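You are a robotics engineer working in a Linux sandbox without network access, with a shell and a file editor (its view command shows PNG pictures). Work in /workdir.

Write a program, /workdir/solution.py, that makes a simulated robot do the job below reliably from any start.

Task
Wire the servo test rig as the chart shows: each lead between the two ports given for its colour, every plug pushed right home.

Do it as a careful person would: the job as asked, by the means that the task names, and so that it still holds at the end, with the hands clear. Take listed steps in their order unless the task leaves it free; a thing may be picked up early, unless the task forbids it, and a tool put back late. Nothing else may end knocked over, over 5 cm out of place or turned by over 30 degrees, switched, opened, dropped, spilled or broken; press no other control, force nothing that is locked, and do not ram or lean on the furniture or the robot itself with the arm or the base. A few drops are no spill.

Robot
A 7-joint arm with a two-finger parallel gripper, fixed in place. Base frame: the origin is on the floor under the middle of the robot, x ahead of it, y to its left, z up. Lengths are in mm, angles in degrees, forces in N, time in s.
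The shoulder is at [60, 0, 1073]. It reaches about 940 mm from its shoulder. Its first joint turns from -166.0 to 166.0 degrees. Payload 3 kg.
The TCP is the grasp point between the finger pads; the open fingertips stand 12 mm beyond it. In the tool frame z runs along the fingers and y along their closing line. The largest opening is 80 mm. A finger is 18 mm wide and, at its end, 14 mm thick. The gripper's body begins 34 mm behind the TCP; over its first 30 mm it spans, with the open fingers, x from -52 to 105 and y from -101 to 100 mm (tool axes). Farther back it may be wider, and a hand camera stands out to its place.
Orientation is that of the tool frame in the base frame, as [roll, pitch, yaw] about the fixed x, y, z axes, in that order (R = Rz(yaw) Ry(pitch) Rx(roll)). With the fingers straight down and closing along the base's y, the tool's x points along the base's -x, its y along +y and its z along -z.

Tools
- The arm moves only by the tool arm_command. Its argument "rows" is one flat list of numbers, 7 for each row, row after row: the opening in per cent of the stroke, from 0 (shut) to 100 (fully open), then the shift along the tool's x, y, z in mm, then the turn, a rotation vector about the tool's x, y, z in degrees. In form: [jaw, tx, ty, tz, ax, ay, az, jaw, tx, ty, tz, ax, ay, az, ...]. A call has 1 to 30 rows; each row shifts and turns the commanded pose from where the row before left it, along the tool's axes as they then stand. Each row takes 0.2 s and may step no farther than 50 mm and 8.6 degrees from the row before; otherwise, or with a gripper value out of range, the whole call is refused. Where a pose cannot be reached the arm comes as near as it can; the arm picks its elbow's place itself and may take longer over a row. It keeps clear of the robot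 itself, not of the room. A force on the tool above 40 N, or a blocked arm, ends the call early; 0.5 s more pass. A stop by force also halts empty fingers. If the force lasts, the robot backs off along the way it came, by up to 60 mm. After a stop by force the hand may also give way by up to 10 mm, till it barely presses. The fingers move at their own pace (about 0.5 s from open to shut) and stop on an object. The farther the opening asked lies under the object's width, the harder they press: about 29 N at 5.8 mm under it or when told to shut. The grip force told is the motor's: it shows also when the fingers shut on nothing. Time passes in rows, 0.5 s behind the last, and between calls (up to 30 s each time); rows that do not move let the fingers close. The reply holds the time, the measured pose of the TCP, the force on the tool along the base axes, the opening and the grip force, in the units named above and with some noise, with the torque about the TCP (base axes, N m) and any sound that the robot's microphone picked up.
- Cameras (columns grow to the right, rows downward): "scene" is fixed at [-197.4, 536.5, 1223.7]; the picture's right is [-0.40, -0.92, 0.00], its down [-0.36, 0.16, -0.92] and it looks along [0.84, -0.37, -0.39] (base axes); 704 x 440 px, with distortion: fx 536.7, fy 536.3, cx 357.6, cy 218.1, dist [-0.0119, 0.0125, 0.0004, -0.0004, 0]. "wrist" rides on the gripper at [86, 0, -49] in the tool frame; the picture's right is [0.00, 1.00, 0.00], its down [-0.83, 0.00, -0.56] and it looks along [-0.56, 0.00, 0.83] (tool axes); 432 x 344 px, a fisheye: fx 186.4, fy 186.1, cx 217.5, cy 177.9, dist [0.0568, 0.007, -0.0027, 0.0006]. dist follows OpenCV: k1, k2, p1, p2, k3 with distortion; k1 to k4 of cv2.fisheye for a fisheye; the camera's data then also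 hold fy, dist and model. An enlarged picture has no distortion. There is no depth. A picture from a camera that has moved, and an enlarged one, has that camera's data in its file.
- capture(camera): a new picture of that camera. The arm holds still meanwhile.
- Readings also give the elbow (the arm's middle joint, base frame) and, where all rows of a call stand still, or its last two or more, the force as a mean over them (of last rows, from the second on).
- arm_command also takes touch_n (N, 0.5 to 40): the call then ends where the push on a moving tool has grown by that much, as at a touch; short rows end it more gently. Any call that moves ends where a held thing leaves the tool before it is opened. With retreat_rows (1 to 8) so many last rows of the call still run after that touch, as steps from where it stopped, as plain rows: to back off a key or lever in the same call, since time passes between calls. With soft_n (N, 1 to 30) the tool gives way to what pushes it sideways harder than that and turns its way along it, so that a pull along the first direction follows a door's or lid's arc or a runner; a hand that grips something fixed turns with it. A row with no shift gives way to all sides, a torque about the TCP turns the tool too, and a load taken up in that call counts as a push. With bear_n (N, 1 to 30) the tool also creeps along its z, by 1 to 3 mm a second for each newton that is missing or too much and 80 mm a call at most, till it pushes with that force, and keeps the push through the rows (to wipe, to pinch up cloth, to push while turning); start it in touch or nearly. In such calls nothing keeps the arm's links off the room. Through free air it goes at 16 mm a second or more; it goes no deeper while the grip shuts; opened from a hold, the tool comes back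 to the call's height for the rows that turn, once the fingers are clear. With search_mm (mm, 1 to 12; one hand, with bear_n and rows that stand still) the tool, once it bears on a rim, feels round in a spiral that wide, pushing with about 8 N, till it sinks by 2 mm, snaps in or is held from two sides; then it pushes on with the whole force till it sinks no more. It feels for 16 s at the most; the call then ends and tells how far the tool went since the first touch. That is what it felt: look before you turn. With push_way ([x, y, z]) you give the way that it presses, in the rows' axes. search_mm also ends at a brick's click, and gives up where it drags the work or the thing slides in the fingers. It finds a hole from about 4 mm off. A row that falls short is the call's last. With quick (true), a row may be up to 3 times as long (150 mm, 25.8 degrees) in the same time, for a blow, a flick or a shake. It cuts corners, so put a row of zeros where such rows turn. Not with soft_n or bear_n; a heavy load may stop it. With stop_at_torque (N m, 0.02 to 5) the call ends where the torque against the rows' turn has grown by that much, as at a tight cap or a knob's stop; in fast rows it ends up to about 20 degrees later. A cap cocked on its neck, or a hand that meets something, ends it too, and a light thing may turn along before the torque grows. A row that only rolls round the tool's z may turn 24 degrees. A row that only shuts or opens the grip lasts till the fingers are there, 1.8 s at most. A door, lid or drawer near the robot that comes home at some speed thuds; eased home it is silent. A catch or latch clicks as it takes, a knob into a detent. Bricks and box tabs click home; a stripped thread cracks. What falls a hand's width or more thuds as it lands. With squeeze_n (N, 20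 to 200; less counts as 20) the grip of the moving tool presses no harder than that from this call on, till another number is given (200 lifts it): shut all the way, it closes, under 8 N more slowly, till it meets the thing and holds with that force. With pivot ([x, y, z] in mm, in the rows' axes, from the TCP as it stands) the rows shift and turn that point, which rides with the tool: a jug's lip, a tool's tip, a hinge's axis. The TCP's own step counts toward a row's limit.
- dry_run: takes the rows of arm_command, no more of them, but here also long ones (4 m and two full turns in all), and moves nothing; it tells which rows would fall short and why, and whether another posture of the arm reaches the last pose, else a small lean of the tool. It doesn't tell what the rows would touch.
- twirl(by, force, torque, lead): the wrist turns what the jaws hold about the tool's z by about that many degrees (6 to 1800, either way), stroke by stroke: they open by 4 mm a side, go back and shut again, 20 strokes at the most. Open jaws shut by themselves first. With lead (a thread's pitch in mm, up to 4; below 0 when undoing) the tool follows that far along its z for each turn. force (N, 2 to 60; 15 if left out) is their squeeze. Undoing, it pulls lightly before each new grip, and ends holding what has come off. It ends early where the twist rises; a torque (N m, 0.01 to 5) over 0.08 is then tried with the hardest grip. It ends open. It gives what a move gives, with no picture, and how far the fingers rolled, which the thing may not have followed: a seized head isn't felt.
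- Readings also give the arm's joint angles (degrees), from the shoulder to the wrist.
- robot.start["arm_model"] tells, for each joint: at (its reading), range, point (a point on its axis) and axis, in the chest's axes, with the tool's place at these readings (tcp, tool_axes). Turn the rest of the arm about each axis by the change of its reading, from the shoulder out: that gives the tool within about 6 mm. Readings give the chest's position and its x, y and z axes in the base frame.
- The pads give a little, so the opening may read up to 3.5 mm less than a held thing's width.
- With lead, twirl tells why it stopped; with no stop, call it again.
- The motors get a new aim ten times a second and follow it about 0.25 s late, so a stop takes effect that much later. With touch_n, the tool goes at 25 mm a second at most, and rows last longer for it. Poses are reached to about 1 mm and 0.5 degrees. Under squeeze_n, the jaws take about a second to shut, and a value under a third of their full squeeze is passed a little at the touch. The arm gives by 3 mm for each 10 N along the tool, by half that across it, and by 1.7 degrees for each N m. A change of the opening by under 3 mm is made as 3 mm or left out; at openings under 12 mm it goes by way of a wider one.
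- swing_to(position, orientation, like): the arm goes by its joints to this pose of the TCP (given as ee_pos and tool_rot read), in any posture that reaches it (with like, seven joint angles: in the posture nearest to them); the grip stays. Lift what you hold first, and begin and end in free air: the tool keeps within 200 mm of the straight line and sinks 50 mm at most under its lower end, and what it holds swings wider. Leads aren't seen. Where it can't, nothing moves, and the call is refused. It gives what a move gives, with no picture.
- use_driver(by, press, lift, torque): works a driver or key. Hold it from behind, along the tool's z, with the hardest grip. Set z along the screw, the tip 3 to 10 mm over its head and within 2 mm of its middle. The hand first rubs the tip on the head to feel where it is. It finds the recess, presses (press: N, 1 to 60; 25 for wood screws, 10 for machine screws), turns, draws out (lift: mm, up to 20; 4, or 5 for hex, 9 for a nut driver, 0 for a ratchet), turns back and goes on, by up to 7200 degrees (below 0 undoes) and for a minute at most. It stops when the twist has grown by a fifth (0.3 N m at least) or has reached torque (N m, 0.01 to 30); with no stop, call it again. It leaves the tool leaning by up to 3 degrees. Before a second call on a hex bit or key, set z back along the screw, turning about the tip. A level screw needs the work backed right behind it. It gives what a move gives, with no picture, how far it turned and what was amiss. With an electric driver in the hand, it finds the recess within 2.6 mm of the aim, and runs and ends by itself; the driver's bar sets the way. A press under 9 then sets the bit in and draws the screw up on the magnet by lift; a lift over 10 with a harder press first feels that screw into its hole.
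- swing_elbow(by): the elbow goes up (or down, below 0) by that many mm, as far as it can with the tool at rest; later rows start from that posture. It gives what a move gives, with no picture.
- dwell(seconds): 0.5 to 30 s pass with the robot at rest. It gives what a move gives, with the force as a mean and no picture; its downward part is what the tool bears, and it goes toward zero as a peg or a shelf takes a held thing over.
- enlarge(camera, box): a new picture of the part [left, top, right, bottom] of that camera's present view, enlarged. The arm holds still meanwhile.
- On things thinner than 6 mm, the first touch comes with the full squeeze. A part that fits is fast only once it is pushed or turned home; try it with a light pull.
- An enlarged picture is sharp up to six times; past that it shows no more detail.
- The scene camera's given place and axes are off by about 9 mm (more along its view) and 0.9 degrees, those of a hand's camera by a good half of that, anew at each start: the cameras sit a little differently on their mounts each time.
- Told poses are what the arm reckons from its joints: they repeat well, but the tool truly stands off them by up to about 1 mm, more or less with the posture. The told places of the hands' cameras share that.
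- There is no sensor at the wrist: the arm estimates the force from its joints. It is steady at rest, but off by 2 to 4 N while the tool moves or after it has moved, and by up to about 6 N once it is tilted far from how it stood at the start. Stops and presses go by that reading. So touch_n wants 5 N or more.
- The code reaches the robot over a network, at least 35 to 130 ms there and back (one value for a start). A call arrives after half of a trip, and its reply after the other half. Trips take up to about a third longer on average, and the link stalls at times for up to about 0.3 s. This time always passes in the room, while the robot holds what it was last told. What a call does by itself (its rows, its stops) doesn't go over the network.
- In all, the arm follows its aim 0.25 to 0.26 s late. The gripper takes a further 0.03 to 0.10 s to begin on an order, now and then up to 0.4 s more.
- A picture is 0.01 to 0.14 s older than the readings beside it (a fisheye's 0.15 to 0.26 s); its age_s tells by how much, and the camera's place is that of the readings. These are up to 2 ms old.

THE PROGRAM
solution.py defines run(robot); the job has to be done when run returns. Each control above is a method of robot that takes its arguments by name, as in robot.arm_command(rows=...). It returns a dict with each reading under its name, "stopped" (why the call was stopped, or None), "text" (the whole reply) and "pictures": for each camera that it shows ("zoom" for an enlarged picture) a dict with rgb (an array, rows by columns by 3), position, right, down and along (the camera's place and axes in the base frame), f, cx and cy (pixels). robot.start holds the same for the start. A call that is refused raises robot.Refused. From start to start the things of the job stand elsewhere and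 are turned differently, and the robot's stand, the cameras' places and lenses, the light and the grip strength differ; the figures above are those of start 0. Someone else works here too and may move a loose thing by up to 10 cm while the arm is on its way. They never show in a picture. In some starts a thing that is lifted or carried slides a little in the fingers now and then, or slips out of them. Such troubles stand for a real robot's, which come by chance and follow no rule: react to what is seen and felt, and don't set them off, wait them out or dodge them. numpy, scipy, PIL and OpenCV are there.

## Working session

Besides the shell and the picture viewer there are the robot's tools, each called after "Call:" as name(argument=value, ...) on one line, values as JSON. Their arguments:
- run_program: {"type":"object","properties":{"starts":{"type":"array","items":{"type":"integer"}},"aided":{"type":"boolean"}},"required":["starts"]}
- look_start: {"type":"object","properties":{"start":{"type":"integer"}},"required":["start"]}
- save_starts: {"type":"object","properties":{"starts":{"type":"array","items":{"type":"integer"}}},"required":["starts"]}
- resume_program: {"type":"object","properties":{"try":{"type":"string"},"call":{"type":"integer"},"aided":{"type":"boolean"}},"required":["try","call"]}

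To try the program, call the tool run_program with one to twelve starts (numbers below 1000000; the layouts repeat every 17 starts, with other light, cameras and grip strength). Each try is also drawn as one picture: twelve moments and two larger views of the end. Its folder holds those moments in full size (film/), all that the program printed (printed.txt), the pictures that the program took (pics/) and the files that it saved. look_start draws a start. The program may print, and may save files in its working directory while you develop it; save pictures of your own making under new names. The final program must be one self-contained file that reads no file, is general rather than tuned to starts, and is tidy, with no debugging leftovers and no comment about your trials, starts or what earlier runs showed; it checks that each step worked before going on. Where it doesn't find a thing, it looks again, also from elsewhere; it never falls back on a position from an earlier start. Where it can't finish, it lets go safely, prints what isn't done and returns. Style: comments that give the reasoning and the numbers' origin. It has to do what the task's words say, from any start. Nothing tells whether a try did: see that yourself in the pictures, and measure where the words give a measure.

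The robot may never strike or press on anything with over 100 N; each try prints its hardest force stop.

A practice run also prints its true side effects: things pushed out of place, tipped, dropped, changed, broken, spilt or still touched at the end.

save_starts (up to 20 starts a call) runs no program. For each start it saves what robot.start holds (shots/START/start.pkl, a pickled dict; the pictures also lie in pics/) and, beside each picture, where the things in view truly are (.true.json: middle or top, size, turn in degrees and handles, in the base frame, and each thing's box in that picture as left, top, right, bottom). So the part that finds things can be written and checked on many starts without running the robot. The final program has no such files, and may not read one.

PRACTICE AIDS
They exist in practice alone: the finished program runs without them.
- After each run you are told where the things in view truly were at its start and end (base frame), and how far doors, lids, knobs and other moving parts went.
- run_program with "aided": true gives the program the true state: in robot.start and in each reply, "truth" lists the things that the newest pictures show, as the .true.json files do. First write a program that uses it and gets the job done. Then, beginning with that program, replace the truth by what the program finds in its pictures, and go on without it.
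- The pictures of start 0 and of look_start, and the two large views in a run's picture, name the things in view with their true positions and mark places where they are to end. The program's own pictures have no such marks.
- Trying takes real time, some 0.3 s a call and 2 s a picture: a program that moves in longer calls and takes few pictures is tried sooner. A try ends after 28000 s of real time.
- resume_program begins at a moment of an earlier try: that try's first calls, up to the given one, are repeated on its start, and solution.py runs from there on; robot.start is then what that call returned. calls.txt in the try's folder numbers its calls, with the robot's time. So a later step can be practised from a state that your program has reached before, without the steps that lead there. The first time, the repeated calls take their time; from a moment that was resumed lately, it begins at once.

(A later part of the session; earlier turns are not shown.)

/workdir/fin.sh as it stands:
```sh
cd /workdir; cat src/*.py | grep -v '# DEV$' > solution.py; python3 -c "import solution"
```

View /workdir/v/a.png

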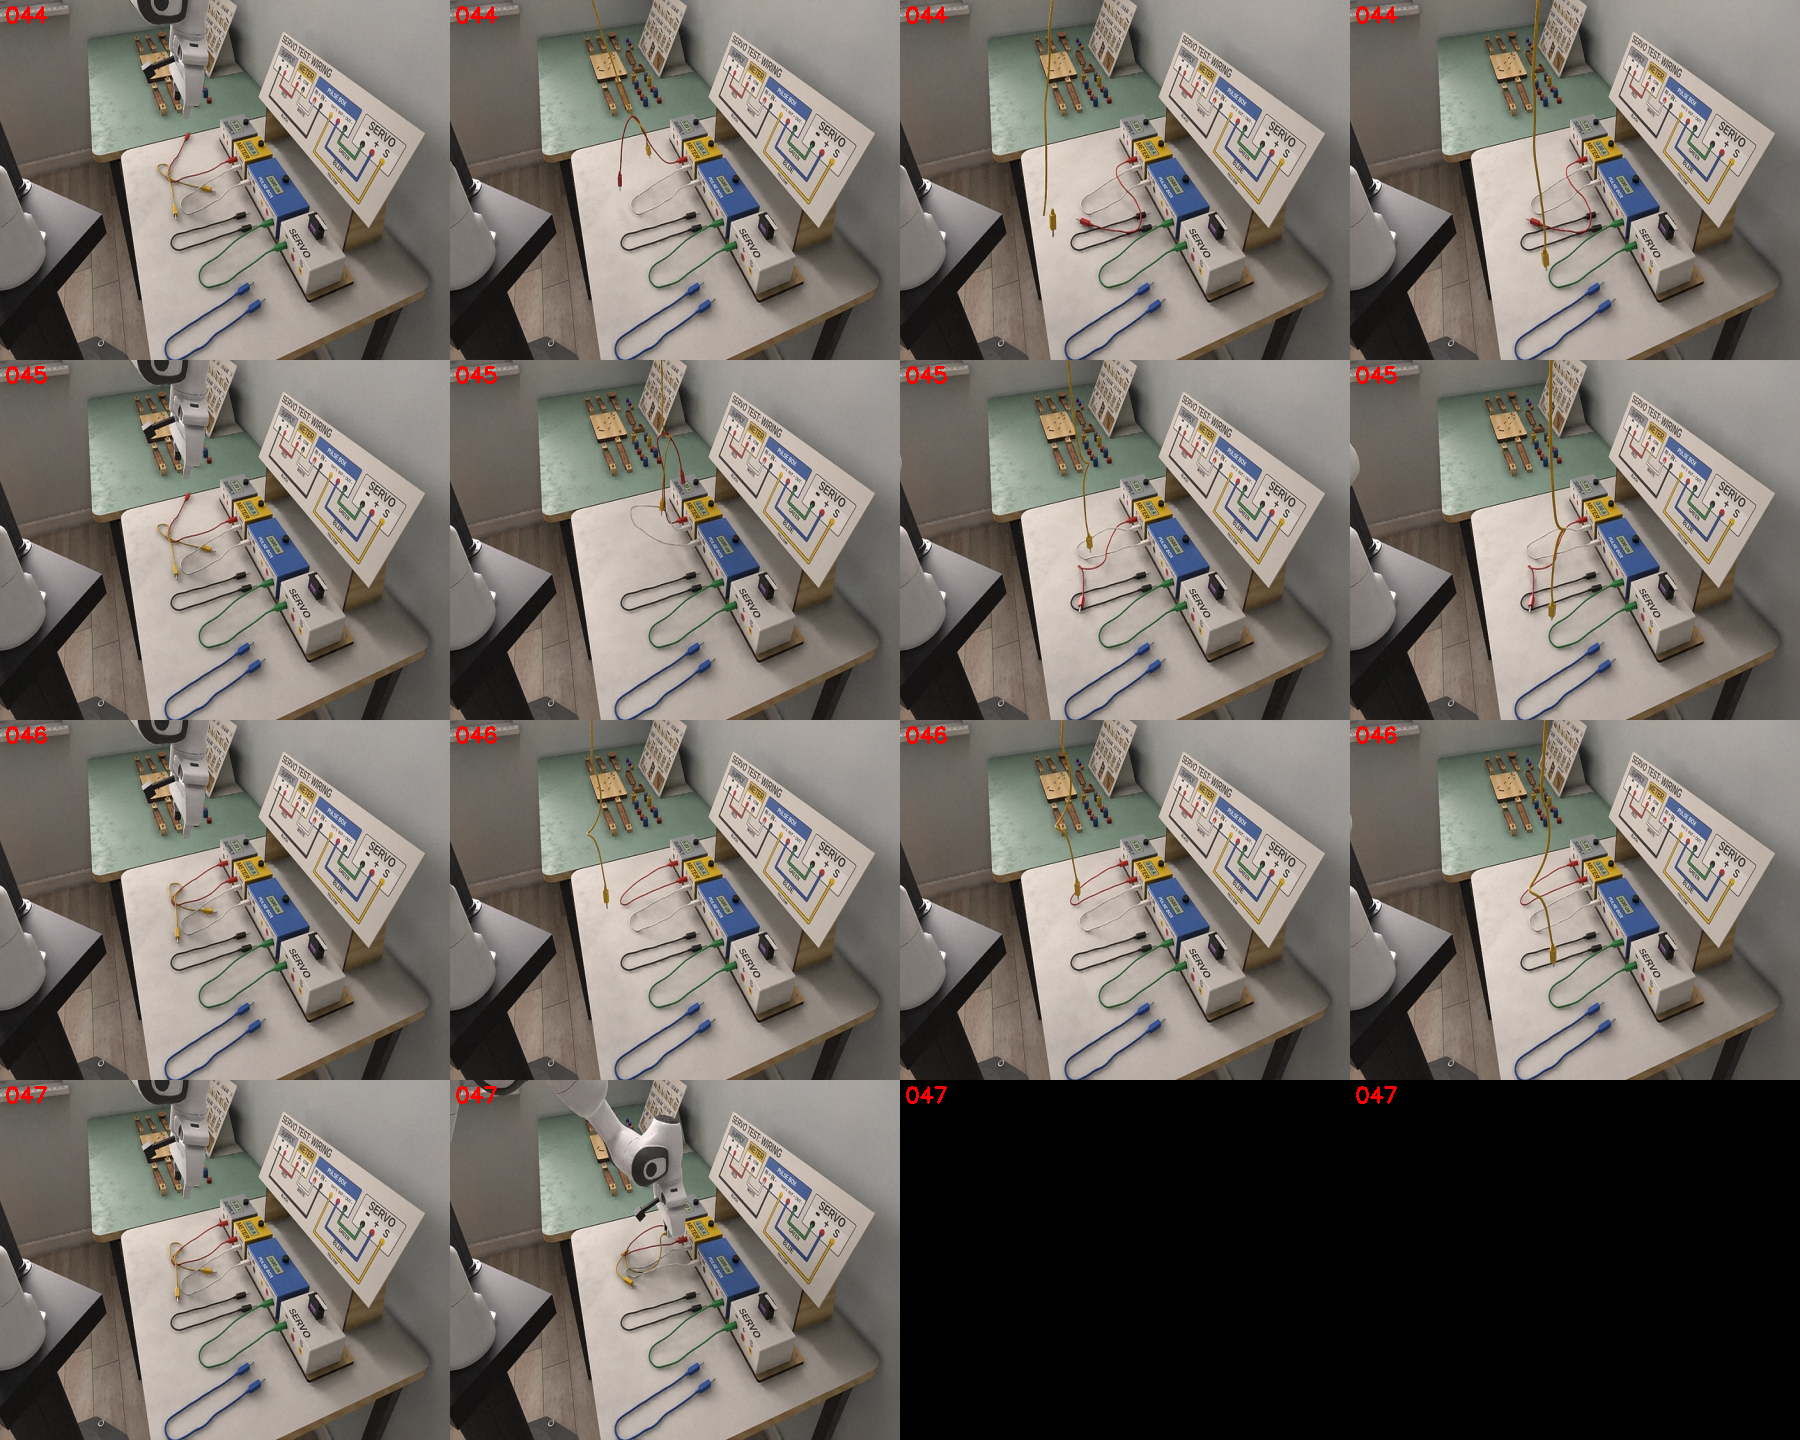

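```bash
cd /workdir && sh fin.sh && wc -l src/*.py solution.py && cat src/80_job.py
```

```text
   101 src/10_head.py
    69 src/20_view.py
   190 src/30_arm.py
   162 src/40_rig.py
    48 src/45_chart.py
   254 src/50_plug.py
    47 src/60_clutter.py
   243 src/70_grasp.py
   473 src/80_job.py
  1553 solution.py
  3140 total
# --------------------------------------------------------------------- job

SURVEY_X = (-260.0, -330.0, -190.0)      # each new search looks from another of these
SURVEY_Y = (270.0, 0.0, -270.0)
TRAVEL_Z = 88.0                          # the fingertips then pass 27 over the seated plugs
CLEAR_Z = 240.0                          # no plugged lead reaches higher
HOIST_Z = HANG_HEIGHT + 75.0             # the free plug then passes over plugged leads
SNAG_N = 10.0                            # the force reading wanders by up to 6 N
PUSH_N = 30.0                            # push fits take up to 24 N, plus that error
HELD_OPENING = (9.5, 16.2)               # in the soft pads the body reads 11.1, or 15.4 edge to edge
EMPTY_OPENING = 1.5                      # under this not even a cable is held
SOCKET_GAP = 19.0                        # opened so far, the fingers fit between plugs 34 apart
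HOME_SLACK = 2.0                         # the picture tells a plug's depth to within 1.5
TRIES_PER_LEAD, ROUNDS = 7, 6


class Job:
    def __init__(self, arm):
        self.arm = arm
        self.wiring = {}
        self.filled = set()              # sockets with a plug in them
        self.snapped = set()             # those of them where it was heard to snap home
        self.home = set()                # those where it was also seen to be right in
        self.lying = {}                  # for each colour, the (pose, score) of its loose plugs
        self.tried = np.empty((0, 5))    # the hand's poses in all grasps so far
        self.felt = np.empty((0, 3))     # where the fingertips met something that was not seen

    def empty_ports(self, colour):
        return [port for port in self.wiring[colour] if port not in self.filled]

    def note_empty(self, port):
        for ports in (self.filled, self.snapped, self.home):
            ports.discard(port)

    def unfinished(self):
        return [colour for colour in COLOURS if not self.wiring or not self.home.issuperset(self.wiring[colour])]

    def setback(self, colour, what):
        print(f"{self.arm.reply['time_s']:.0f} s: a {colour} plug {what}.")

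    # ---- looking

    def look_from(self, hand):
        """Takes the empty hand to a pose for a picture."""
        arm = self.arm
        # The arm can be straightened only high up, so from low poses it has to be worth the detour.
        if arm.twist > (25 if hand[2] > CLEAR_Z else 70):
            if arm.rest_at(arm.in_reach(pose([-185, hand[1], CLEAR_Z + 20])), gap=STROKE):
                print("straighten", arm.reply["joint angles"])  # DEV
                arm.straighten()
        if not arm.rest_at(hand, gap=STROKE) and arm.reply["stopped"]:
            print("look stopped", arm.place, arm.reply["stopped"])  # DEV
            self.slacken()
            self.let_go()
            arm.rest_at(hand, gap=STROKE)

    def survey(self, colours, near_y, x=SURVEY_X[0], thorough=False):
        """Looks over the table from high up for the loose plugs of these colours."""
        fits = {colour: [] for colour in colours}
        first = float(np.clip(near_y, SURVEY_Y[-1], SURVEY_Y[0]))
        for y in [first] + sorted((y for y in SURVEY_Y if abs(y - first) > 30), key=lambda y: abs(y - first)):
            self.look_from(self.arm.viewpoint([x, 0.9 * y, 330], 0, -12))
            view = self.arm.zoom([[-380, y, 0], [0, y, 0], [-190, y - 200, 0], [-190, y + 200, 0]])
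            ys = np.arange(max(y - 190, TABLE_Y[0]), min(y + 190, TABLE_Y[1]))
            for colour in colours:
                # Many patches of light stand out from the table more than a white plug does.
                found = find_plugs([view], colour, np.arange(*TABLE_X), ys, [BODY[2]], 24 if colour == "white" else 8)
                fits[colour] = distinct(fits[colour] + found)
            # Shadows and the light between them can pass for black and white plugs, but not so well.
            if not thorough and all(sum(score > 0.68 for _, score in fits[colour]) >= len(self.empty_ports(colour))
                                    for colour in colours):
                break
        for colour in colours:
            self.lying[colour] = [fit for fit in fits[colour][:4] if fit[1] > 0.35]
            print("survey", colour, [(p[[0, 1, 3]].round(), round(s, 2)) for p, s in self.lying[colour]])  # DEV

    def close_views(self, place):
        """Three pictures of a place, from either side and from behind."""
        x, y = place[:2]
        near = min(x - 10, -75.0)        # keeps the fingers, 86 ahead of the camera, off the rig
        box = np.r_[level_grid([x - 50, x + 50], [y - 50, y + 50], 0),
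                    level_grid([x - 30, x + 30], [y - 35, y + 35], 45)]
        views = []
        for camera in ([near, y + 55, 165], [near, y - 55, 165], [near - 80, y, 150]):
            self.look_from(self.arm.viewpoint(camera))
            views.append(self.arm.zoom(box))
        return views

    def inspect(self, colour, rough, recentre=2):
        """Measures a loose plug and all round it; gives the grasp to use, or None."""
        views = self.close_views(rough)
        xs, ys = (rough[i] + np.arange(-48, 49.0) for i in (0, 1))
        plugs = [(c, plug, score) for c in COLOURS
                 for plug, score in find_plugs(views, c, xs, ys, (6, 11, 16, 22, 30), 5 if c == colour else 3)]
        mine = [(np.linalg.norm(plug[:2] - rough[:2]) / 100 - score, i)
                for i, (c, plug, score) in enumerate(plugs) if c == colour and score > 0.42]
        print("close", [(c, p, round(s, 2)) for c, p, s in plugs if s > 0.3])  # DEV
        if not mine:
            return None
        _, plug, score = plugs.pop(min(mine)[1])
        if recentre and np.linalg.norm(plug[:2] - rough[:2]) > 22:
            return self.inspect(colour, plug, recentre - 1)
        others = [(c, other) for c, other, other_score in plugs if other_score > 0.48]
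        cables = cables_near(views, plug[:3], others + [(colour, plug)])
        own = cables.pop(colour)
        loose = np.concatenate([self.felt] + [plug_surface(other) for _, other in others])
        grasp = plan_grasp(self.arm, plug, self.empty_ports(colour), self.filled, loose,
                           own, np.concatenate(list(cables.values())), self.tried)
        if grasp:
            grasp.cost += 25.0 * max(0.53 - score, 0)         # a poor fit may be no plug at all
        note("inspect", colour=colour, plug=plug, others=others, own=own, cables=cables, port=self.empty_ports(colour), seated=set(self.filled), grasp=grasp and vars(grasp))  # DEV
        if grasp: print("grasp", grasp.along, grasp.askew, grasp.hand.round(), "cost %.1f" % grasp.cost, "SWEEP" * int(grasp.sweep.any()), "back %.0f" % np.linalg.norm(grasp.back) * int(grasp.back.any()), grasp.final)  # DEV
        return grasp

    def choose_grasp(self, colour):
        """Inspects the likeliest plugs of a lead till one is easy to take; gives the best grasp, or None."""
        grasps = []
        for plug, _ in self.lying[colour]:
            grasp = self.inspect(colour, plug)
            grasps += [grasp] if grasp else []
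            if grasp and grasp.cost < 1.5:
                break
        return min(grasps, key=lambda g: g.cost, default=None)

    def check(self, port):
        """Looks at a socket and notes its state. Gives how far its plug stands out, or None."""
        self.look_from(self.arm.in_reach(pose([-35, PORT_Y[port], TRAVEL_Z + 12])))
        out = standing_out(self.arm.zoom(PORTS[port] + [[10, 25, 0], [-55, -25, 0]]), port)
        print("out", port, out)  # DEV
        note("seated", colour=[c for c in COLOURS if port in self.wiring[c]][0], port=port, out=out)  # DEV
        if out is None:
            self.note_empty(port)
            return None
        self.filled.add(port)
        self.home.discard(port)
        if port in self.snapped and out < HOME_SLACK:
            self.home.add(port)
        return out

    # ---- handling loose plugs

    def holding(self):
        return HELD_OPENING[0] < self.arm.opening < HELD_OPENING[1]

    def take(self, grasp):
        """Carries out a grasp and lifts the plug; true if something is in the fingers."""
        arm, hand = self.arm, grasp.hand
        over = hand + [0, 0, grasp.contact[2] + BODY[2] + 1.2 - grasp.floor, 0, 0]
        aside = over + [*grasp.sweep, 0, 0]
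        arm.go(arm.in_reach(pose([*aside[:2], max(TRAVEL_Z, arm.hand[2])], *hand[3:])),
               gap=0 if grasp.sweep.any() else grasp.gap)
        down = arm.go(aside + [0, 0, 12, 0, 0], speed=100)
        if down and grasp.sweep.any():
            down = arm.go(aside, over, speed=25, touch_n=SNAG_N)
            arm.grip(grasp.gap)
        if down:
            down = arm.go(hand, speed=25, touch_n=SNAG_N)
        print("down", arm.place - hand[:3], arm.force, arm.reply["stopped"])  # DEV
        if np.linalg.norm(arm.place - hand[:3]) > 5.0:
            tips = [[0, side * (arm.opening + FINGER_THICKNESS) / 2, FINGERTIP] for side in (-1, 1)]
            self.felt = np.r_[self.felt, arm.place + tips @ arm.axes.T]
            return False
        if not down:
            # A fingertip stands on a cable. Just over it, the pads still cover the body's upper half.
            hand[2] = arm.place[2] + 0.5
            arm.go(hand)
        if not arm.grip(0):
            hand[2] += 1.5
            arm.go(hand)
            arm.grip(0)
        print("shut", arm.opening, arm.reply["finger_force"], arm.force)  # DEV
        if arm.opening < EMPTY_OPENING:
            return False
        self.felt = np.empty((0, 3))
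        free = hand + [*grasp.back[:2], 5, 0, 0]
        # Drawing back further while rising keeps the pin off the rig and sheds what lies across it.
        top = free[:2] - 12.0 * direction(hand[3])[:2] * (abs(wrap(hand[3])) < 90)
        lifted = arm.go(hand + [0, 0, 3, 0, 0], arm.in_reach(free), arm.in_reach(pose([*top, TRAVEL_Z], *hand[3:])),
                        speed=25, touch_n=SNAG_N)
        print("lifted", lifted, arm.opening, arm.force)  # DEV
        return arm.opening > EMPTY_OPENING and (lifted or self.slacken())

    def slacken(self):
        """After a snag, goes toward the pull and close to the rig, where a plugged
        lead hangs slack and slips off. True if the hand got there."""
        arm = self.arm
        hand, pull = arm.hand, arm.force[:2] / (np.linalg.norm(arm.force[:2]) + 3.0)
        slack = pose([-65, np.clip(hand[1] + 80 * pull[1], -300, 300), TRAVEL_Z], *hand[3:])
        print("slacken", arm.place, arm.force, arm.opening)  # DEV
        return arm.go(arm.in_reach(slack), speed=100, touch_n=2 * SNAG_N)

    def let_go(self):
        """Opens the fingers and rises clear. A cable that has caught on them is felt, and
        is shed by slackening it, with the fingers shut or wide open, or at last by a firmer pull."""
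        arm = self.arm
        for gap, limit in ((min(max(arm.opening, 12.0) + 8.0, STROKE), SNAG_N), (5.0, SNAG_N),
                           (STROKE, SNAG_N), (30.0, PUSH_N)):
            arm.grip(gap)
            hand = arm.hand
            if arm.go(arm.in_reach(pose([*hand[:2], max(hand[2], TRAVEL_Z)], *hand[3:])),
                      arm.in_reach(pose([min(hand[0], -130), hand[1], CLEAR_Z], hand[3])), speed=100, touch_n=limit):
                return
            print("caught", arm.place, arm.force)  # DEV
            self.slacken()

    def set_down(self):
        """Lowers what is held, if anything, where it is and lets go."""
        arm = self.arm
        if arm.gap == 0 and arm.opening > EMPTY_OPENING:
            arm.go(pose([*arm.hand[:2], 18.0], *arm.hand[3:]), speed=100, touch_n=SNAG_N)
        self.let_go()

    def room_below(self, y):
        """The free room round a part of the table, seen from where the hand is."""
        self.arm.send(self.arm.still(2))
        reach = 0.45 * self.arm.place[2] + 50
        return free_room(self.arm.zoom(level_grid([TABLE_X[0], -70], [y - reach, y + reach], 0)), self.arm.shoulder)

    def lay_down(self, colour, tilt):
        """Lays the held plug, which is level at this tilt, on a free place nearby, pointing at the rig."""
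        arm, tilt = self.arm, np.clip(tilt, -15, 15)
        lookout = arm.in_reach(pose([-190, np.clip(arm.hand[1], -300, 300), 200], 0, tilt))
        if arm.opening > EMPTY_OPENING and arm.go(lookout, speed=100, touch_n=SNAG_N):
            spots = level_grid(np.arange(-290, -105, 5), np.arange(-340, 341, 5), 0).reshape(-1, 3)
            merit = (np.minimum(self.room_below(arm.hand[1])(spots), ROOM_WANTED)
                     - 0.08 * np.linalg.norm(spots[:, :2] - arm.hand[:2], axis=1))
            for port in self.filled.intersection(self.wiring[colour]):
                merit -= np.maximum(np.linalg.norm(spots - PORTS[port], axis=1) - 0.7 * CABLE_LENGTH, 0)
            arm.go(arm.in_reach(pose([*spots[merit.argmax(), :2], 70], 0, tilt)), speed=100, touch_n=SNAG_N)
        print("laid", arm.hand, arm.reply["stopped"])  # DEV
        self.set_down()

    def hoist(self):
        """Lifts a lead by the plug that is held, clear of all others (dragged sideways
        it would hook them). True if it hangs free."""
        arm = self.arm
        # A plugged lead that lies across the cable is lifted with it. Away from the
        # rig it comes taut; close to the rig it has the slack to slide down.
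        for x in (np.clip(arm.hand[0], -225, -95), -50):
            hand = arm.hand
            if self.holding() and arm.go(arm.in_reach(pose([*hand[:2], TRAVEL_Z + 30], hand[3])),
                                         arm.in_reach(pose([x, hand[1], HOIST_Z])), speed=100, touch_n=SNAG_N):
                return self.holding()
            print("hoist failed", arm.place, arm.force, arm.opening, arm.reply["stopped"])  # DEV
            self.slacken()
        return False

    def lay_out(self, port, other):
        """Lays the hanging lead out before its sockets, `port` being the one for the held plug."""
        arm = self.arm

        def hanging_over(spot, height):
            return arm.in_reach(pose([spot[0] + HANG_BACK, spot[1], height]))

        landing, bend = plan_layout(self.room_below(PORT_Y[[port, other]].mean()), port, other)
        print("layout", port, landing[:2], bend[:2].round())  # DEV
        note("layout", colour=[c for c in COLOURS if port in self.wiring[c]][0], port=port, landing=landing, bend=bend)  # DEV
        arm.go(hanging_over(landing, HOIST_Z), speed=60, settle=5)
        at_bend = max(HANG_HEIGHT - np.linalg.norm(bend - landing), TRAVEL_Z)
        arm.go(hanging_over(landing, HANG_HEIGHT), hanging_over(bend, at_bend), speed=60)

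    # ---- at the sockets

    def carry(self, colour, port, home):
        """Takes the held plug before a socket, feeling for a snag all the way.
        True if it is still in the fingers there, and of the right colour."""
        arm, start, end = self.arm, self.arm.hand, home - [STAND_OFF, 0, 0, 0, 0]
        way = (pose([min(start[0], -110.0), *start[1:3]], *start[3:]), pose([-110.0, end[1], TRAVEL_Z], *end[3:]),
               pose([*end[:2], TRAVEL_Z - 10], *end[3:]), end)
        if not (arm.go(*way, speed=100, settle=2, touch_n=SNAG_N) and self.holding()):
            print("carry failed", arm.place, arm.force, arm.opening, arm.reply["stopped"])  # DEV
            return False
        plug = seated_plug(port, STAND_OFF)
        view = arm.zoom(plug[:3] + 28 * np.r_[np.eye(3), -np.eye(3)])
        note("held", colour=colour, plug=plug, expected=plug + [*(arm.place - arm.hand[:3]), 0, 0, 0])  # DEV
        return any(colour_of(view, seated_plug(port, STAND_OFF + slid)) == colour for slid in (0, 10))

    def press(self, port, **options):
        """Presses the held plug into a socket; true if it is heard to snap home."""
        arm = self.arm
        arm.send(arm.still(10), bear_n=PUSH_N, push_way=arm.axes[0].tolist(), **options)
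        print("search" if options else "bear", arm.place - self.dev_home[:3], arm.force, arm.reply.get("heard"), arm.reply["stopped"])  # DEV
        heard = "snap" in str(arm.reply.get("heard"))
        if heard:
            self.snapped.add(port)
        return heard

    def push_in(self, port, home):
        """Pushes the held plug into the socket before it, `home` being the hand's pose
        at the end. True if the pin is in the hole, if maybe not all the way."""
        arm = self.arm
        self.dev_home = home  # DEV
        # The catch begins 6 before home. The pin's spring takes some 7 N on entering; more is the panel.
        arm.go(home - [7, 0, 0, 0, 0], speed=12, touch_n=12)
        print("entered %.1f" % (17 + arm.place[0] - home[0]), arm.place - home[:3], arm.force, bool(arm.reply["stopped"]))  # DEV
        mouth = min(arm.place[0], home[0] - PIN_LENGTH)
        if not arm.reply["stopped"] and self.press(port):
            return True
        for _ in range(3):
            before = arm.place[0]
            if self.press(port, search_mm=5) or (arm.place[0] > mouth + 3 and self.press(port)):
                return True
            # Where the pin binds, each search turns the hand farther round it, and toward the rig.
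            turned = np.degrees(Rotation.from_matrix(tool_axes(home).T @ arm.axes).magnitude())
            if arm.place[0] < before + 1.5 or turned > 5.0:
                break
        # Less than half in, the pin would not bear the plug; much deeper than it is long, it is no pin.
        deep = 0.45 * PIN_LENGTH < arm.place[0] - mouth < 1.5 * PIN_LENGTH
        # A hand that has strayed wider than the search has skidded over the panel.
        return deep and np.linalg.norm(arm.place[1:] - home[1:3]) < 6.0

    def leave_socket(self):
        self.arm.grip(max(SOCKET_GAP, self.arm.opening + 5.5))
        # Backward, because a press may leave the aim some millimetres deep in the panel.
        self.arm.go(self.arm.hand + [-7, 0, 16, 0, 0], self.arm.hand + [-20, 0, 40, 0, 0], speed=90)

    def grip_at_socket(self, port, out, aside=0.0):
        """Takes hold of a plug that stands in its socket, so that it can also be brought `aside`."""
        # Leaning the hand back gives the arm more reach.
        hands = [Grasp(seated_plug(port, out), -4, 0, tilt, PORT_Z - 5.0).hand for tilt in (0, 5, 10, 15, 20)]
        hand = next((h for h in hands if self.arm.reaches(h) and self.arm.reaches(h + [0, aside, 0, 0, 0])), hands[-1])
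        self.dev_home = hand + [out, 0, 0, 0, 0]  # DEV
        self.arm.go(pose([*hand[:2], TRAVEL_Z + 12], *hand[3:]), gap=SOCKET_GAP)
        if not self.arm.go(hand, speed=25, touch_n=SNAG_N):
            return False
        self.arm.grip(0)
        print("regrip", self.arm.opening)  # DEV
        return self.holding()

    def finish(self, port):
        """Sees that the plug in a socket is right home. One that went in at a slant
        binds; let go, it straightens, and can then be pushed on with a new grip."""
        out = self.check(port)
        for _ in range(3):
            if out is None or port in self.home:
                return
            if self.grip_at_socket(port, out) and not self.press(port):
                self.press(port, search_mm=2)
            self.leave_socket()
            out = self.check(port)

    def plug_in(self, colour, port, home):
        """Takes the held plug to a socket and pushes it in, `home` being the hand's pose
        at the end. If the lead's other end is loose too, it is laid out on the way."""
        others = [other for other in self.empty_ports(colour) if other != port]
        if others and self.hoist():
            self.lay_out(port, *others)
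        if not (self.holding() and self.carry(colour, port, home)):
            self.setback(colour, "did not get to its socket" if self.holding() else "has slipped")
            self.lay_down(colour, home[4])
        elif not self.push_in(port, home):
            self.setback(colour, f"did not enter {PORT_NAMES[port]}")
            self.arm.rest_at(self.arm.hand - [STAND_OFF, 0, 0, 0, 0], speed=60)
            self.lay_down(colour, home[4])
        else:
            self.leave_socket()
            self.finish(port)

    def unplug(self, colour, port, aside):
        """Pulls a plug out of its socket. Gives the hand's pose with that plug home
        in the socket so far `aside`, or None if it is not in the fingers."""
        arm, out = self.arm, self.check(port)
        if out is None:
            return None
        self.setback(colour, f"is to come out of {PORT_NAMES[port]} again")
        if self.grip_at_socket(port, out, aside):
            home = arm.hand + [out, 0, 0, 0, 0]
            pulled = arm.go(home - [STAND_OFF + 20, 0, 0, 0, 0], speed=15, touch_n=PUSH_N)
            print("pulled", pulled, arm.place, arm.force, arm.opening, arm.reply["stopped"])  # DEV
            if pulled and self.holding():
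                self.note_empty(port)
                return home + [0, aside, 0, 0, 0]
        self.let_go()
        self.finish(port)
        return None

    def start_over(self, colour):
        """Begins a lead anew, the other way round, or a loop that fell across a socket would
        fall there again. Of two plugs, the one that is not home is pulled and laid down
        first; by the last, the lead is lifted and laid out."""
        ports = sorted(self.wiring[colour], key=lambda port: port in self.home)
        for port, other in (ports, ports[::-1]):
            if port not in self.filled or colour not in self.unfinished():
                continue
            home = self.unplug(colour, port, PORT_Y[other] - PORT_Y[port])
            if home is None:
                continue
            if other not in self.filled:
                self.plug_in(colour, other, home)
                return
            self.lay_down(colour, home[4])

    # ---- the job

    def connect(self, colour, grasp):
        """One try at one loose plug."""
        self.tried = np.r_[self.tried, [grasp.hand]]
        if not self.take(grasp):
            self.setback(colour, "was not lifted")
            self.set_down()
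        elif grasp.final and self.holding():
            # A cable keeps the bend that it has lain in, so its right-hand plug is to go right.
            # With its ends crossed, the lead would twist up into a loop.
            is_right = sum(grasp.local(plug[:3])[1] for plug, _ in self.lying[colour][:2]) > 0
            port = (max if is_right else min)(self.empty_ports(colour))
            self.plug_in(colour, port, grasp.at_socket(port))
        else:
            self.setback(colour, "is laid down for a better grip")
            self.lay_down(colour, grasp.level_tilt)

    def wire(self, colour):
        """Plugs in both ends of a lead that has just been surveyed."""
        misses = 0
        for attempt in range(TRIES_PER_LEAD):
            # A plug that will not go home is best seen to before other leads hang over this one.
            if colour in self.unfinished() and not self.empty_ports(colour):
                self.start_over(colour)
            ports = self.empty_ports(colour)
            if not ports or misses == len(SURVEY_X):
                return
            if attempt:
                self.survey([colour], PORT_Y[ports].mean(), SURVEY_X[misses], thorough=misses > 0)
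            print("=====", colour, ports)  # DEV
            grasp = self.choose_grasp(colour)
            if grasp:
                self.connect(colour, grasp)
            else:
                misses += 1

    def do(self):
        find_rig(self.arm)
        calibrate(self.arm)
        note("cal", origin=self.arm.frame.origin, yaw=self.arm.frame.yaw, mount=self.arm.mount)  # DEV
        self.wiring = read_chart(self.arm)
        for _ in range(ROUNDS):
            for colour in self.unfinished():
                self.start_over(colour)
            waiting = [colour for colour in COLOURS if self.empty_ports(colour)]
            while waiting:
                # Handling one lead shifts others, so the order is planned afresh each time.
                self.survey(waiting, np.copysign(SURVEY_Y[0], self.arm.place[1]))
                lying = {c: [plug for plug, _ in self.lying[c][:len(self.empty_ports(c))]] for c in waiting}
                colour = plan_order(self.wiring, lying)[0]
                waiting.remove(colour)
                self.wire(colour)
            print("===== check")  # DEV
            for port in range(len(PORTS)):
                self.finish(port)
            if not self.unfinished():
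                return

    def withdraw(self):
        """Leaves the hand empty and clear. Till the chart is read, it has only looked from high up."""
        if self.wiring:
            self.set_down()
            self.arm.go(OVERVIEW, gap=STROKE)

    def report(self):
        for colour in self.unfinished():
            ends = " to ".join(PORT_NAMES[port] for port in self.wiring.get(colour, ()))
            print(f"Not done: the {colour} lead ({ends or 'sockets unknown'}).")
        if not self.unfinished():
            print("All six leads are wired, and every plug is seen to be home.")


def run(robot):
    job = Job(Arm(robot))
    for step in (job.do, job.withdraw):
        try:
            step()
        except (GiveUp, robot.Refused) as reason:
            print("Stopped:", reason)
    job.report()
```

```bash
cd /workdir && cat src/10_head.py src/30_arm.py
```

```text
"""Wire the servo test rig as its chart shows.

The program finds the rig, calibrates the hand camera on the row of sockets and
reads the chart. Then, lead by lead:

1. It looks over the table for the lead's plugs, measures one in three close
   pictures together with the cables round it, and takes it by its square body.
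2. It lifts the whole lead out of the heap, and lays it down in an open curve
   with the other plug on a free part of the table.
3. It pushes the held plug into its socket till it snaps, and looks whether it
   is home. Then it does the same with the other plug.

A plug that is missed, snagged, lost or moved is looked for afresh. At the end
of each round all twelve sockets are looked at, and what is amiss is done again.

Nearly everything is worked out in the rig's frame: the origin is on the table
under the middle of the socket row, x points into the rig's face (so the leads
lie at x < 0), y to the left and z up. Units are mm, degrees, N and s.
"""
import itertools

import cv2
import numpy as np
from scipy import ndimage
from scipy.optimize import least_squares, linear_sum_assignment
from scipy.spatial.transform import Rotation

# The rig, as measured by triangulation. Sockets are listed from left to right.
PORT_NAMES = ("SUPPLY -", "SUPPLY +", "METER A", "METER COM", "IN +", "IN -",
              "OUT S", "OUT +", "OUT -", "SERVO -", "SERVO +", "SERVO S")
PORT_RINGS = ("black", "red", "red", "black", "red", "black",
              "yellow", "red", "black", "black", "red", "yellow")
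PORT_Y = 269.0 - np.array([0, 38, 127, 165, 236, 270, 324, 358, 392, 466, 502, 538])
PORT_Z = 43.0
PORTS = np.c_[np.zeros(12), PORT_Y, np.full(12, PORT_Z)]
RING_RADIUS = 8.5
BOX_TOP = 78.0
RIG_HALF_LENGTH = 322.0
BLUE_TOP = np.array([50.0, -46.0])       # middle of the pulse box's lid, 205 x 100
YELLOW_TOP = np.array([50.0, 123.0])     # middle of the meter's lid, 100 x 100

COLOURS = ("red", "yellow", "green", "blue", "black", "white")

# The robot, from its data sheet.
STROKE = 80.0
REACH = 940.0                            # from the shoulder
FINGERTIP = 12.0                         # fingertips beyond the TCP
SHOULDER_HEIGHT = 333.0                  # over the arm's foot, which is level with the table


class GiveUp(Exception):
    """The job cannot go on; the message says why."""


def unit(v):
    return v / np.linalg.norm(v, axis=-1, keepdims=True)


def wrap(angle):
    return (angle + 180.0) % 360.0 - 180.0


def turn(axes, angles):
    return Rotation.from_euler(axes, angles, degrees=True).as_matrix()


def direction(heading):
    return np.array([np.cos(np.radians(heading)), np.sin(np.radians(heading)), 0.0])


def bearing(v):
    return np.degrees(np.arctan2(v[1], v[0]))


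def disc(diameter):
    size = int(round(diameter)) | 1
    return cv2.getStructuringElement(cv2.MORPH_ELLIPSE, (size, size))


def level_grid(xs, ys, z):
    """Points of a level plane; rows run along x and columns along y."""
    x, y = np.meshgrid(xs, ys, indexing="ij")
    return np.dstack([x, y, np.full(x.shape, float(z))])


class Frame:
    """An upright frame, given by its origin and yaw in the base frame."""

    def __init__(self, origin=(0.0, 0.0, 0.0), yaw=0.0):
        self.origin, self.yaw, self.axes = np.array(origin, float), yaw, turn("z", yaw)

    def inward(self, points):
        return (np.asarray(points, float) - self.origin) @ self.axes

    def outward(self, points):
        return np.asarray(points, float) @ self.axes.T + self.origin

    def moved(self, shift, yaw):
        return Frame(self.outward(shift), self.yaw + yaw)


# --------------------------------------------------------------------- arm

ROW_TIME = 0.2
ROW_TURN = 8.0                           # a row may turn 8.6 degrees
ROWS_PER_CALL = 30
# From the arm's model: the wrist's centre lies 207 behind the TCP and 88 beside the
# tool's axis. It is 212 from the shoulder with the elbow folded, and 719 with it straight.
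WRIST_BACK, WRIST_ASIDE = 207.0, 88.0
LEAST_STRETCH, MOST_STRETCH = 225.0, 702.0


def pose(place, heading=0.0, tilt=0.0):
    """A hand pose. The fingers point down and close across `heading`, with the
    camera behind them; `tilt` leans the hand back, toward the camera's side."""
    return np.array([*place, heading, tilt], float)


def tool_axes(hand):
    return turn("ZY", [hand[3], 180.0 - hand[4]])


class Arm:
    """Moves, readings and pictures, all in one working frame."""

    def __init__(self, robot):
        self.robot = robot
        self.frame, self.mount = Frame(), NO_MOUNT_ERROR
        self.reply = robot.start
        self.gap = robot.start["opening"]
        self.shoulder_in_base = np.add(robot.start["chest position"], robot.start["arm_model"]["point"][0])
        self.aim = self.measured()
        self.lens = robot.start["pictures"]["wrist"]
        camera = View(self.lens, self.frame)
        self.camera_place = (camera.place - self.place) @ self.axes
        self.camera_axes = self.axes.T @ camera.axes

    def measured(self):
        return np.array(self.reply["ee_pos"], float), turn("xyz", self.reply["tool_rot"])

    @property
    def place(self):
        return self.frame.inward(self.reply["ee_pos"])

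    @property
    def axes(self):
        return self.frame.axes.T @ self.measured()[1]

    @property
    def force(self):
        return np.array(self.reply.get("mean force", self.reply["force"])) @ self.frame.axes

    @property
    def opening(self):
        return self.reply["opening"]

    @property
    def twist(self):
        """The third joint's angle. As the elbow wanders, this joint and the first
        wind up against each other, till one of them runs out of range."""
        return abs(self.reply["joint angles"][2])

    @property
    def shoulder(self):
        return self.frame.inward(self.shoulder_in_base)

    @property
    def hand(self):
        """The commanded pose."""
        place, axes = self.frame.inward(self.aim[0]), self.frame.axes.T @ self.aim[1]
        tilt = np.degrees(np.arctan2(-axes[2, 0], -axes[2, 2]))
        return pose(place, self.unwound(place, bearing(axes[:, 1]) - 90.0), tilt)

    def unwound(self, place, heading):
        """The heading counted so that the last joint (-209 to 119, so centred
        45 degrees off the line from the shoulder) gets there inside its range."""
        middle = bearing(place - self.shoulder) + 45.0
        return middle + wrap(heading - middle)

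    def stretch(self, hand):
        """How far the wrist's centre is from the shoulder in this pose."""
        along = tool_axes(hand)[:, 2]
        to_wrist = hand[:3] - WRIST_BACK * along - self.shoulder
        return np.hypot(to_wrist @ along, np.linalg.norm(np.cross(to_wrist, along)) - WRIST_ASIDE)

    def viewpoint(self, camera, heading=0.0, tilt=0.0):
        """The hand pose that puts the camera at this place, or as near as the arm reaches."""
        hand = pose(camera, heading, tilt)
        hand[:3] -= tool_axes(hand) @ self.camera_place
        return self.in_reach(hand)

    def reaches(self, hand):
        return LEAST_STRETCH < self.stretch(hand) < MOST_STRETCH

    def in_reach(self, hand):
        """The pose, moved toward the shoulder or away from it if it cannot be reached."""
        outward = np.r_[direction(bearing(hand[:3] - self.shoulder)), 0, 0]
        moved = (hand + side * step * outward for step in range(0, 400, 3) for side in (1, -1))
        return next(filter(self.reaches, moved), hand)

    def send(self, rows, **options):
        """Runs rows; false if they were stopped."""
        for first in range(0, len(rows), ROWS_PER_CALL):
            part = np.array(rows[first:first + ROWS_PER_CALL], float)
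            self.reply = self.robot.arm_command(rows=part.ravel().tolist(), **options)
            way = [self.aim]
            for row in part:
                place, axes = way[-1]
                way += [(place + axes @ step[1:4], axes @ Rotation.from_rotvec(step[4:], degrees=True).as_matrix())
                        for step in np.linspace(0, 1, 41)[1:, None] * row]
            # The next rows count from the end of these; after a touch, from as far along
            # them as the tool got; after other stops and presses, from where the tool is.
            place, axes = self.measured()
            if "on the row's line" in self.reply["text"]:
                self.aim = min(way, key=lambda w: np.sum((w[0] - place) ** 2) + 1e3 * np.sum((w[1] - axes) ** 2))
            elif self.reply["stopped"] or "bear_n" in options or "commanded pose" in self.reply["text"]:
                self.aim = place, axes
            else:
                self.aim = way[-1]
            if self.reply["stopped"]:
                return False
        return True

    def still(self, count):
        return [[100.0 * self.gap / STROKE, 0, 0, 0, 0, 0, 0]] * count

    def go(self, *hands, speed=200.0, gap=None, settle=0, **options):
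        """Goes through the poses on straight lines; true if it got to the last."""
        if gap is not None:
            self.gap = gap
        rows, last = [], self.hand
        place, axes = last[:3], self.frame.axes.T @ self.aim[1]
        for hand in hands:
            hand = pose(hand[:3], self.unwound(hand[:3], hand[3]), hand[4])
            steps = max(np.linalg.norm(hand[:3] - last[:3]) / (speed * ROW_TIME),
                        (np.linalg.norm(hand[3:] - last[3:]) + abs(np.degrees(axes[2, 1]))) / ROW_TURN, 1)
            for between in np.linspace(last, hand, int(np.ceil(steps)) + 1)[1:]:
                # A press can leave the hand rolled by more than one row may undo.
                spin = Rotation.from_matrix(axes.T @ tool_axes(between)).as_rotvec(degrees=True)
                spin /= max(np.linalg.norm(spin) / ROW_TURN, 1)
                rows.append([100.0 * self.gap / STROKE, *((between[:3] - place) @ axes), *spin])
                place, axes = between[:3], axes @ Rotation.from_rotvec(spin, degrees=True).as_matrix()
            last = hand
        return self.send(rows + self.still(settle), **options) and np.linalg.norm(self.place - place) < 6.0

    def rest_at(self, *hands, **options):
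        """Goes to a pose in free air and comes to rest. There the tool stands within a
        millimetre of its aim, which puts right what a press has left unknown of it."""
        arrived = self.go(*hands, settle=3, **options)
        place, axes = self.measured()
        miss = Rotation.from_matrix(self.aim[1].T @ axes).as_rotvec(degrees=True)
        trust = 1.0 if np.linalg.norm(place - self.aim[0]) > 2.5 or np.linalg.norm(miss) > 1.0 else 0.3
        self.aim = (self.aim[0] + trust * (place - self.aim[0]),
                    self.aim[1] @ Rotation.from_rotvec(trust * miss, degrees=True).as_matrix())
        return arrived

    def straighten(self):
        """Brings the arm back into one upright plane, the hand staying where it is."""
        place, axes = self.aim
        azimuth = bearing(place - self.shoulder_in_base)
        like = [azimuth, 0, 0, 130, 0, 60, wrap(azimuth - self.frame.yaw - self.hand[3])]
        try:
            self.reply = self.robot.swing_to(position=place.tolist(), like=np.array(like).tolist(),
                                             orientation=Rotation.from_matrix(axes).as_euler("xyz", True).tolist())
        except self.robot.Refused:
            return                       # nothing has moved, and the old posture may still serve
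        if self.reply["stopped"]:
            self.aim = self.measured()

    def grip(self, gap):
        self.gap = gap
        return self.send(self.still(1))

    def capture(self, camera="wrist"):
        picture = self.robot.capture(camera=camera)["pictures"][camera]
        return View(picture, self.frame, self.mount if camera == "wrist" else NO_MOUNT_ERROR)

    def zoom(self, points):
        """An enlarged picture from the hand camera that takes in these points."""
        axes = self.axes @ self.camera_axes
        lens = dict(self.lens, position=self.place + self.axes @ self.camera_place,
                    right=axes[:, 0], down=axes[:, 1], along=axes[:, 2])
        uv = View(lens, Frame(), self.mount).project(np.reshape(points, (-1, 3)))
        size = np.array(self.lens["rgb"].shape[1::-1])
        # A box under a sixth of the picture's width would show no more detail.
        half = np.clip((uv.max(0) - uv.min(0)) / 2, size[0] / 12, size / 2)
        middle = np.clip((uv.max(0) + uv.min(0)) / 2, half, size - half)
        box = np.round([*(middle - half), *(middle + half)]).astype(int).tolist()
        return View(self.robot.enlarge(camera="wrist", box=box)["pictures"]["zoom"], self.frame, self.mount)
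```

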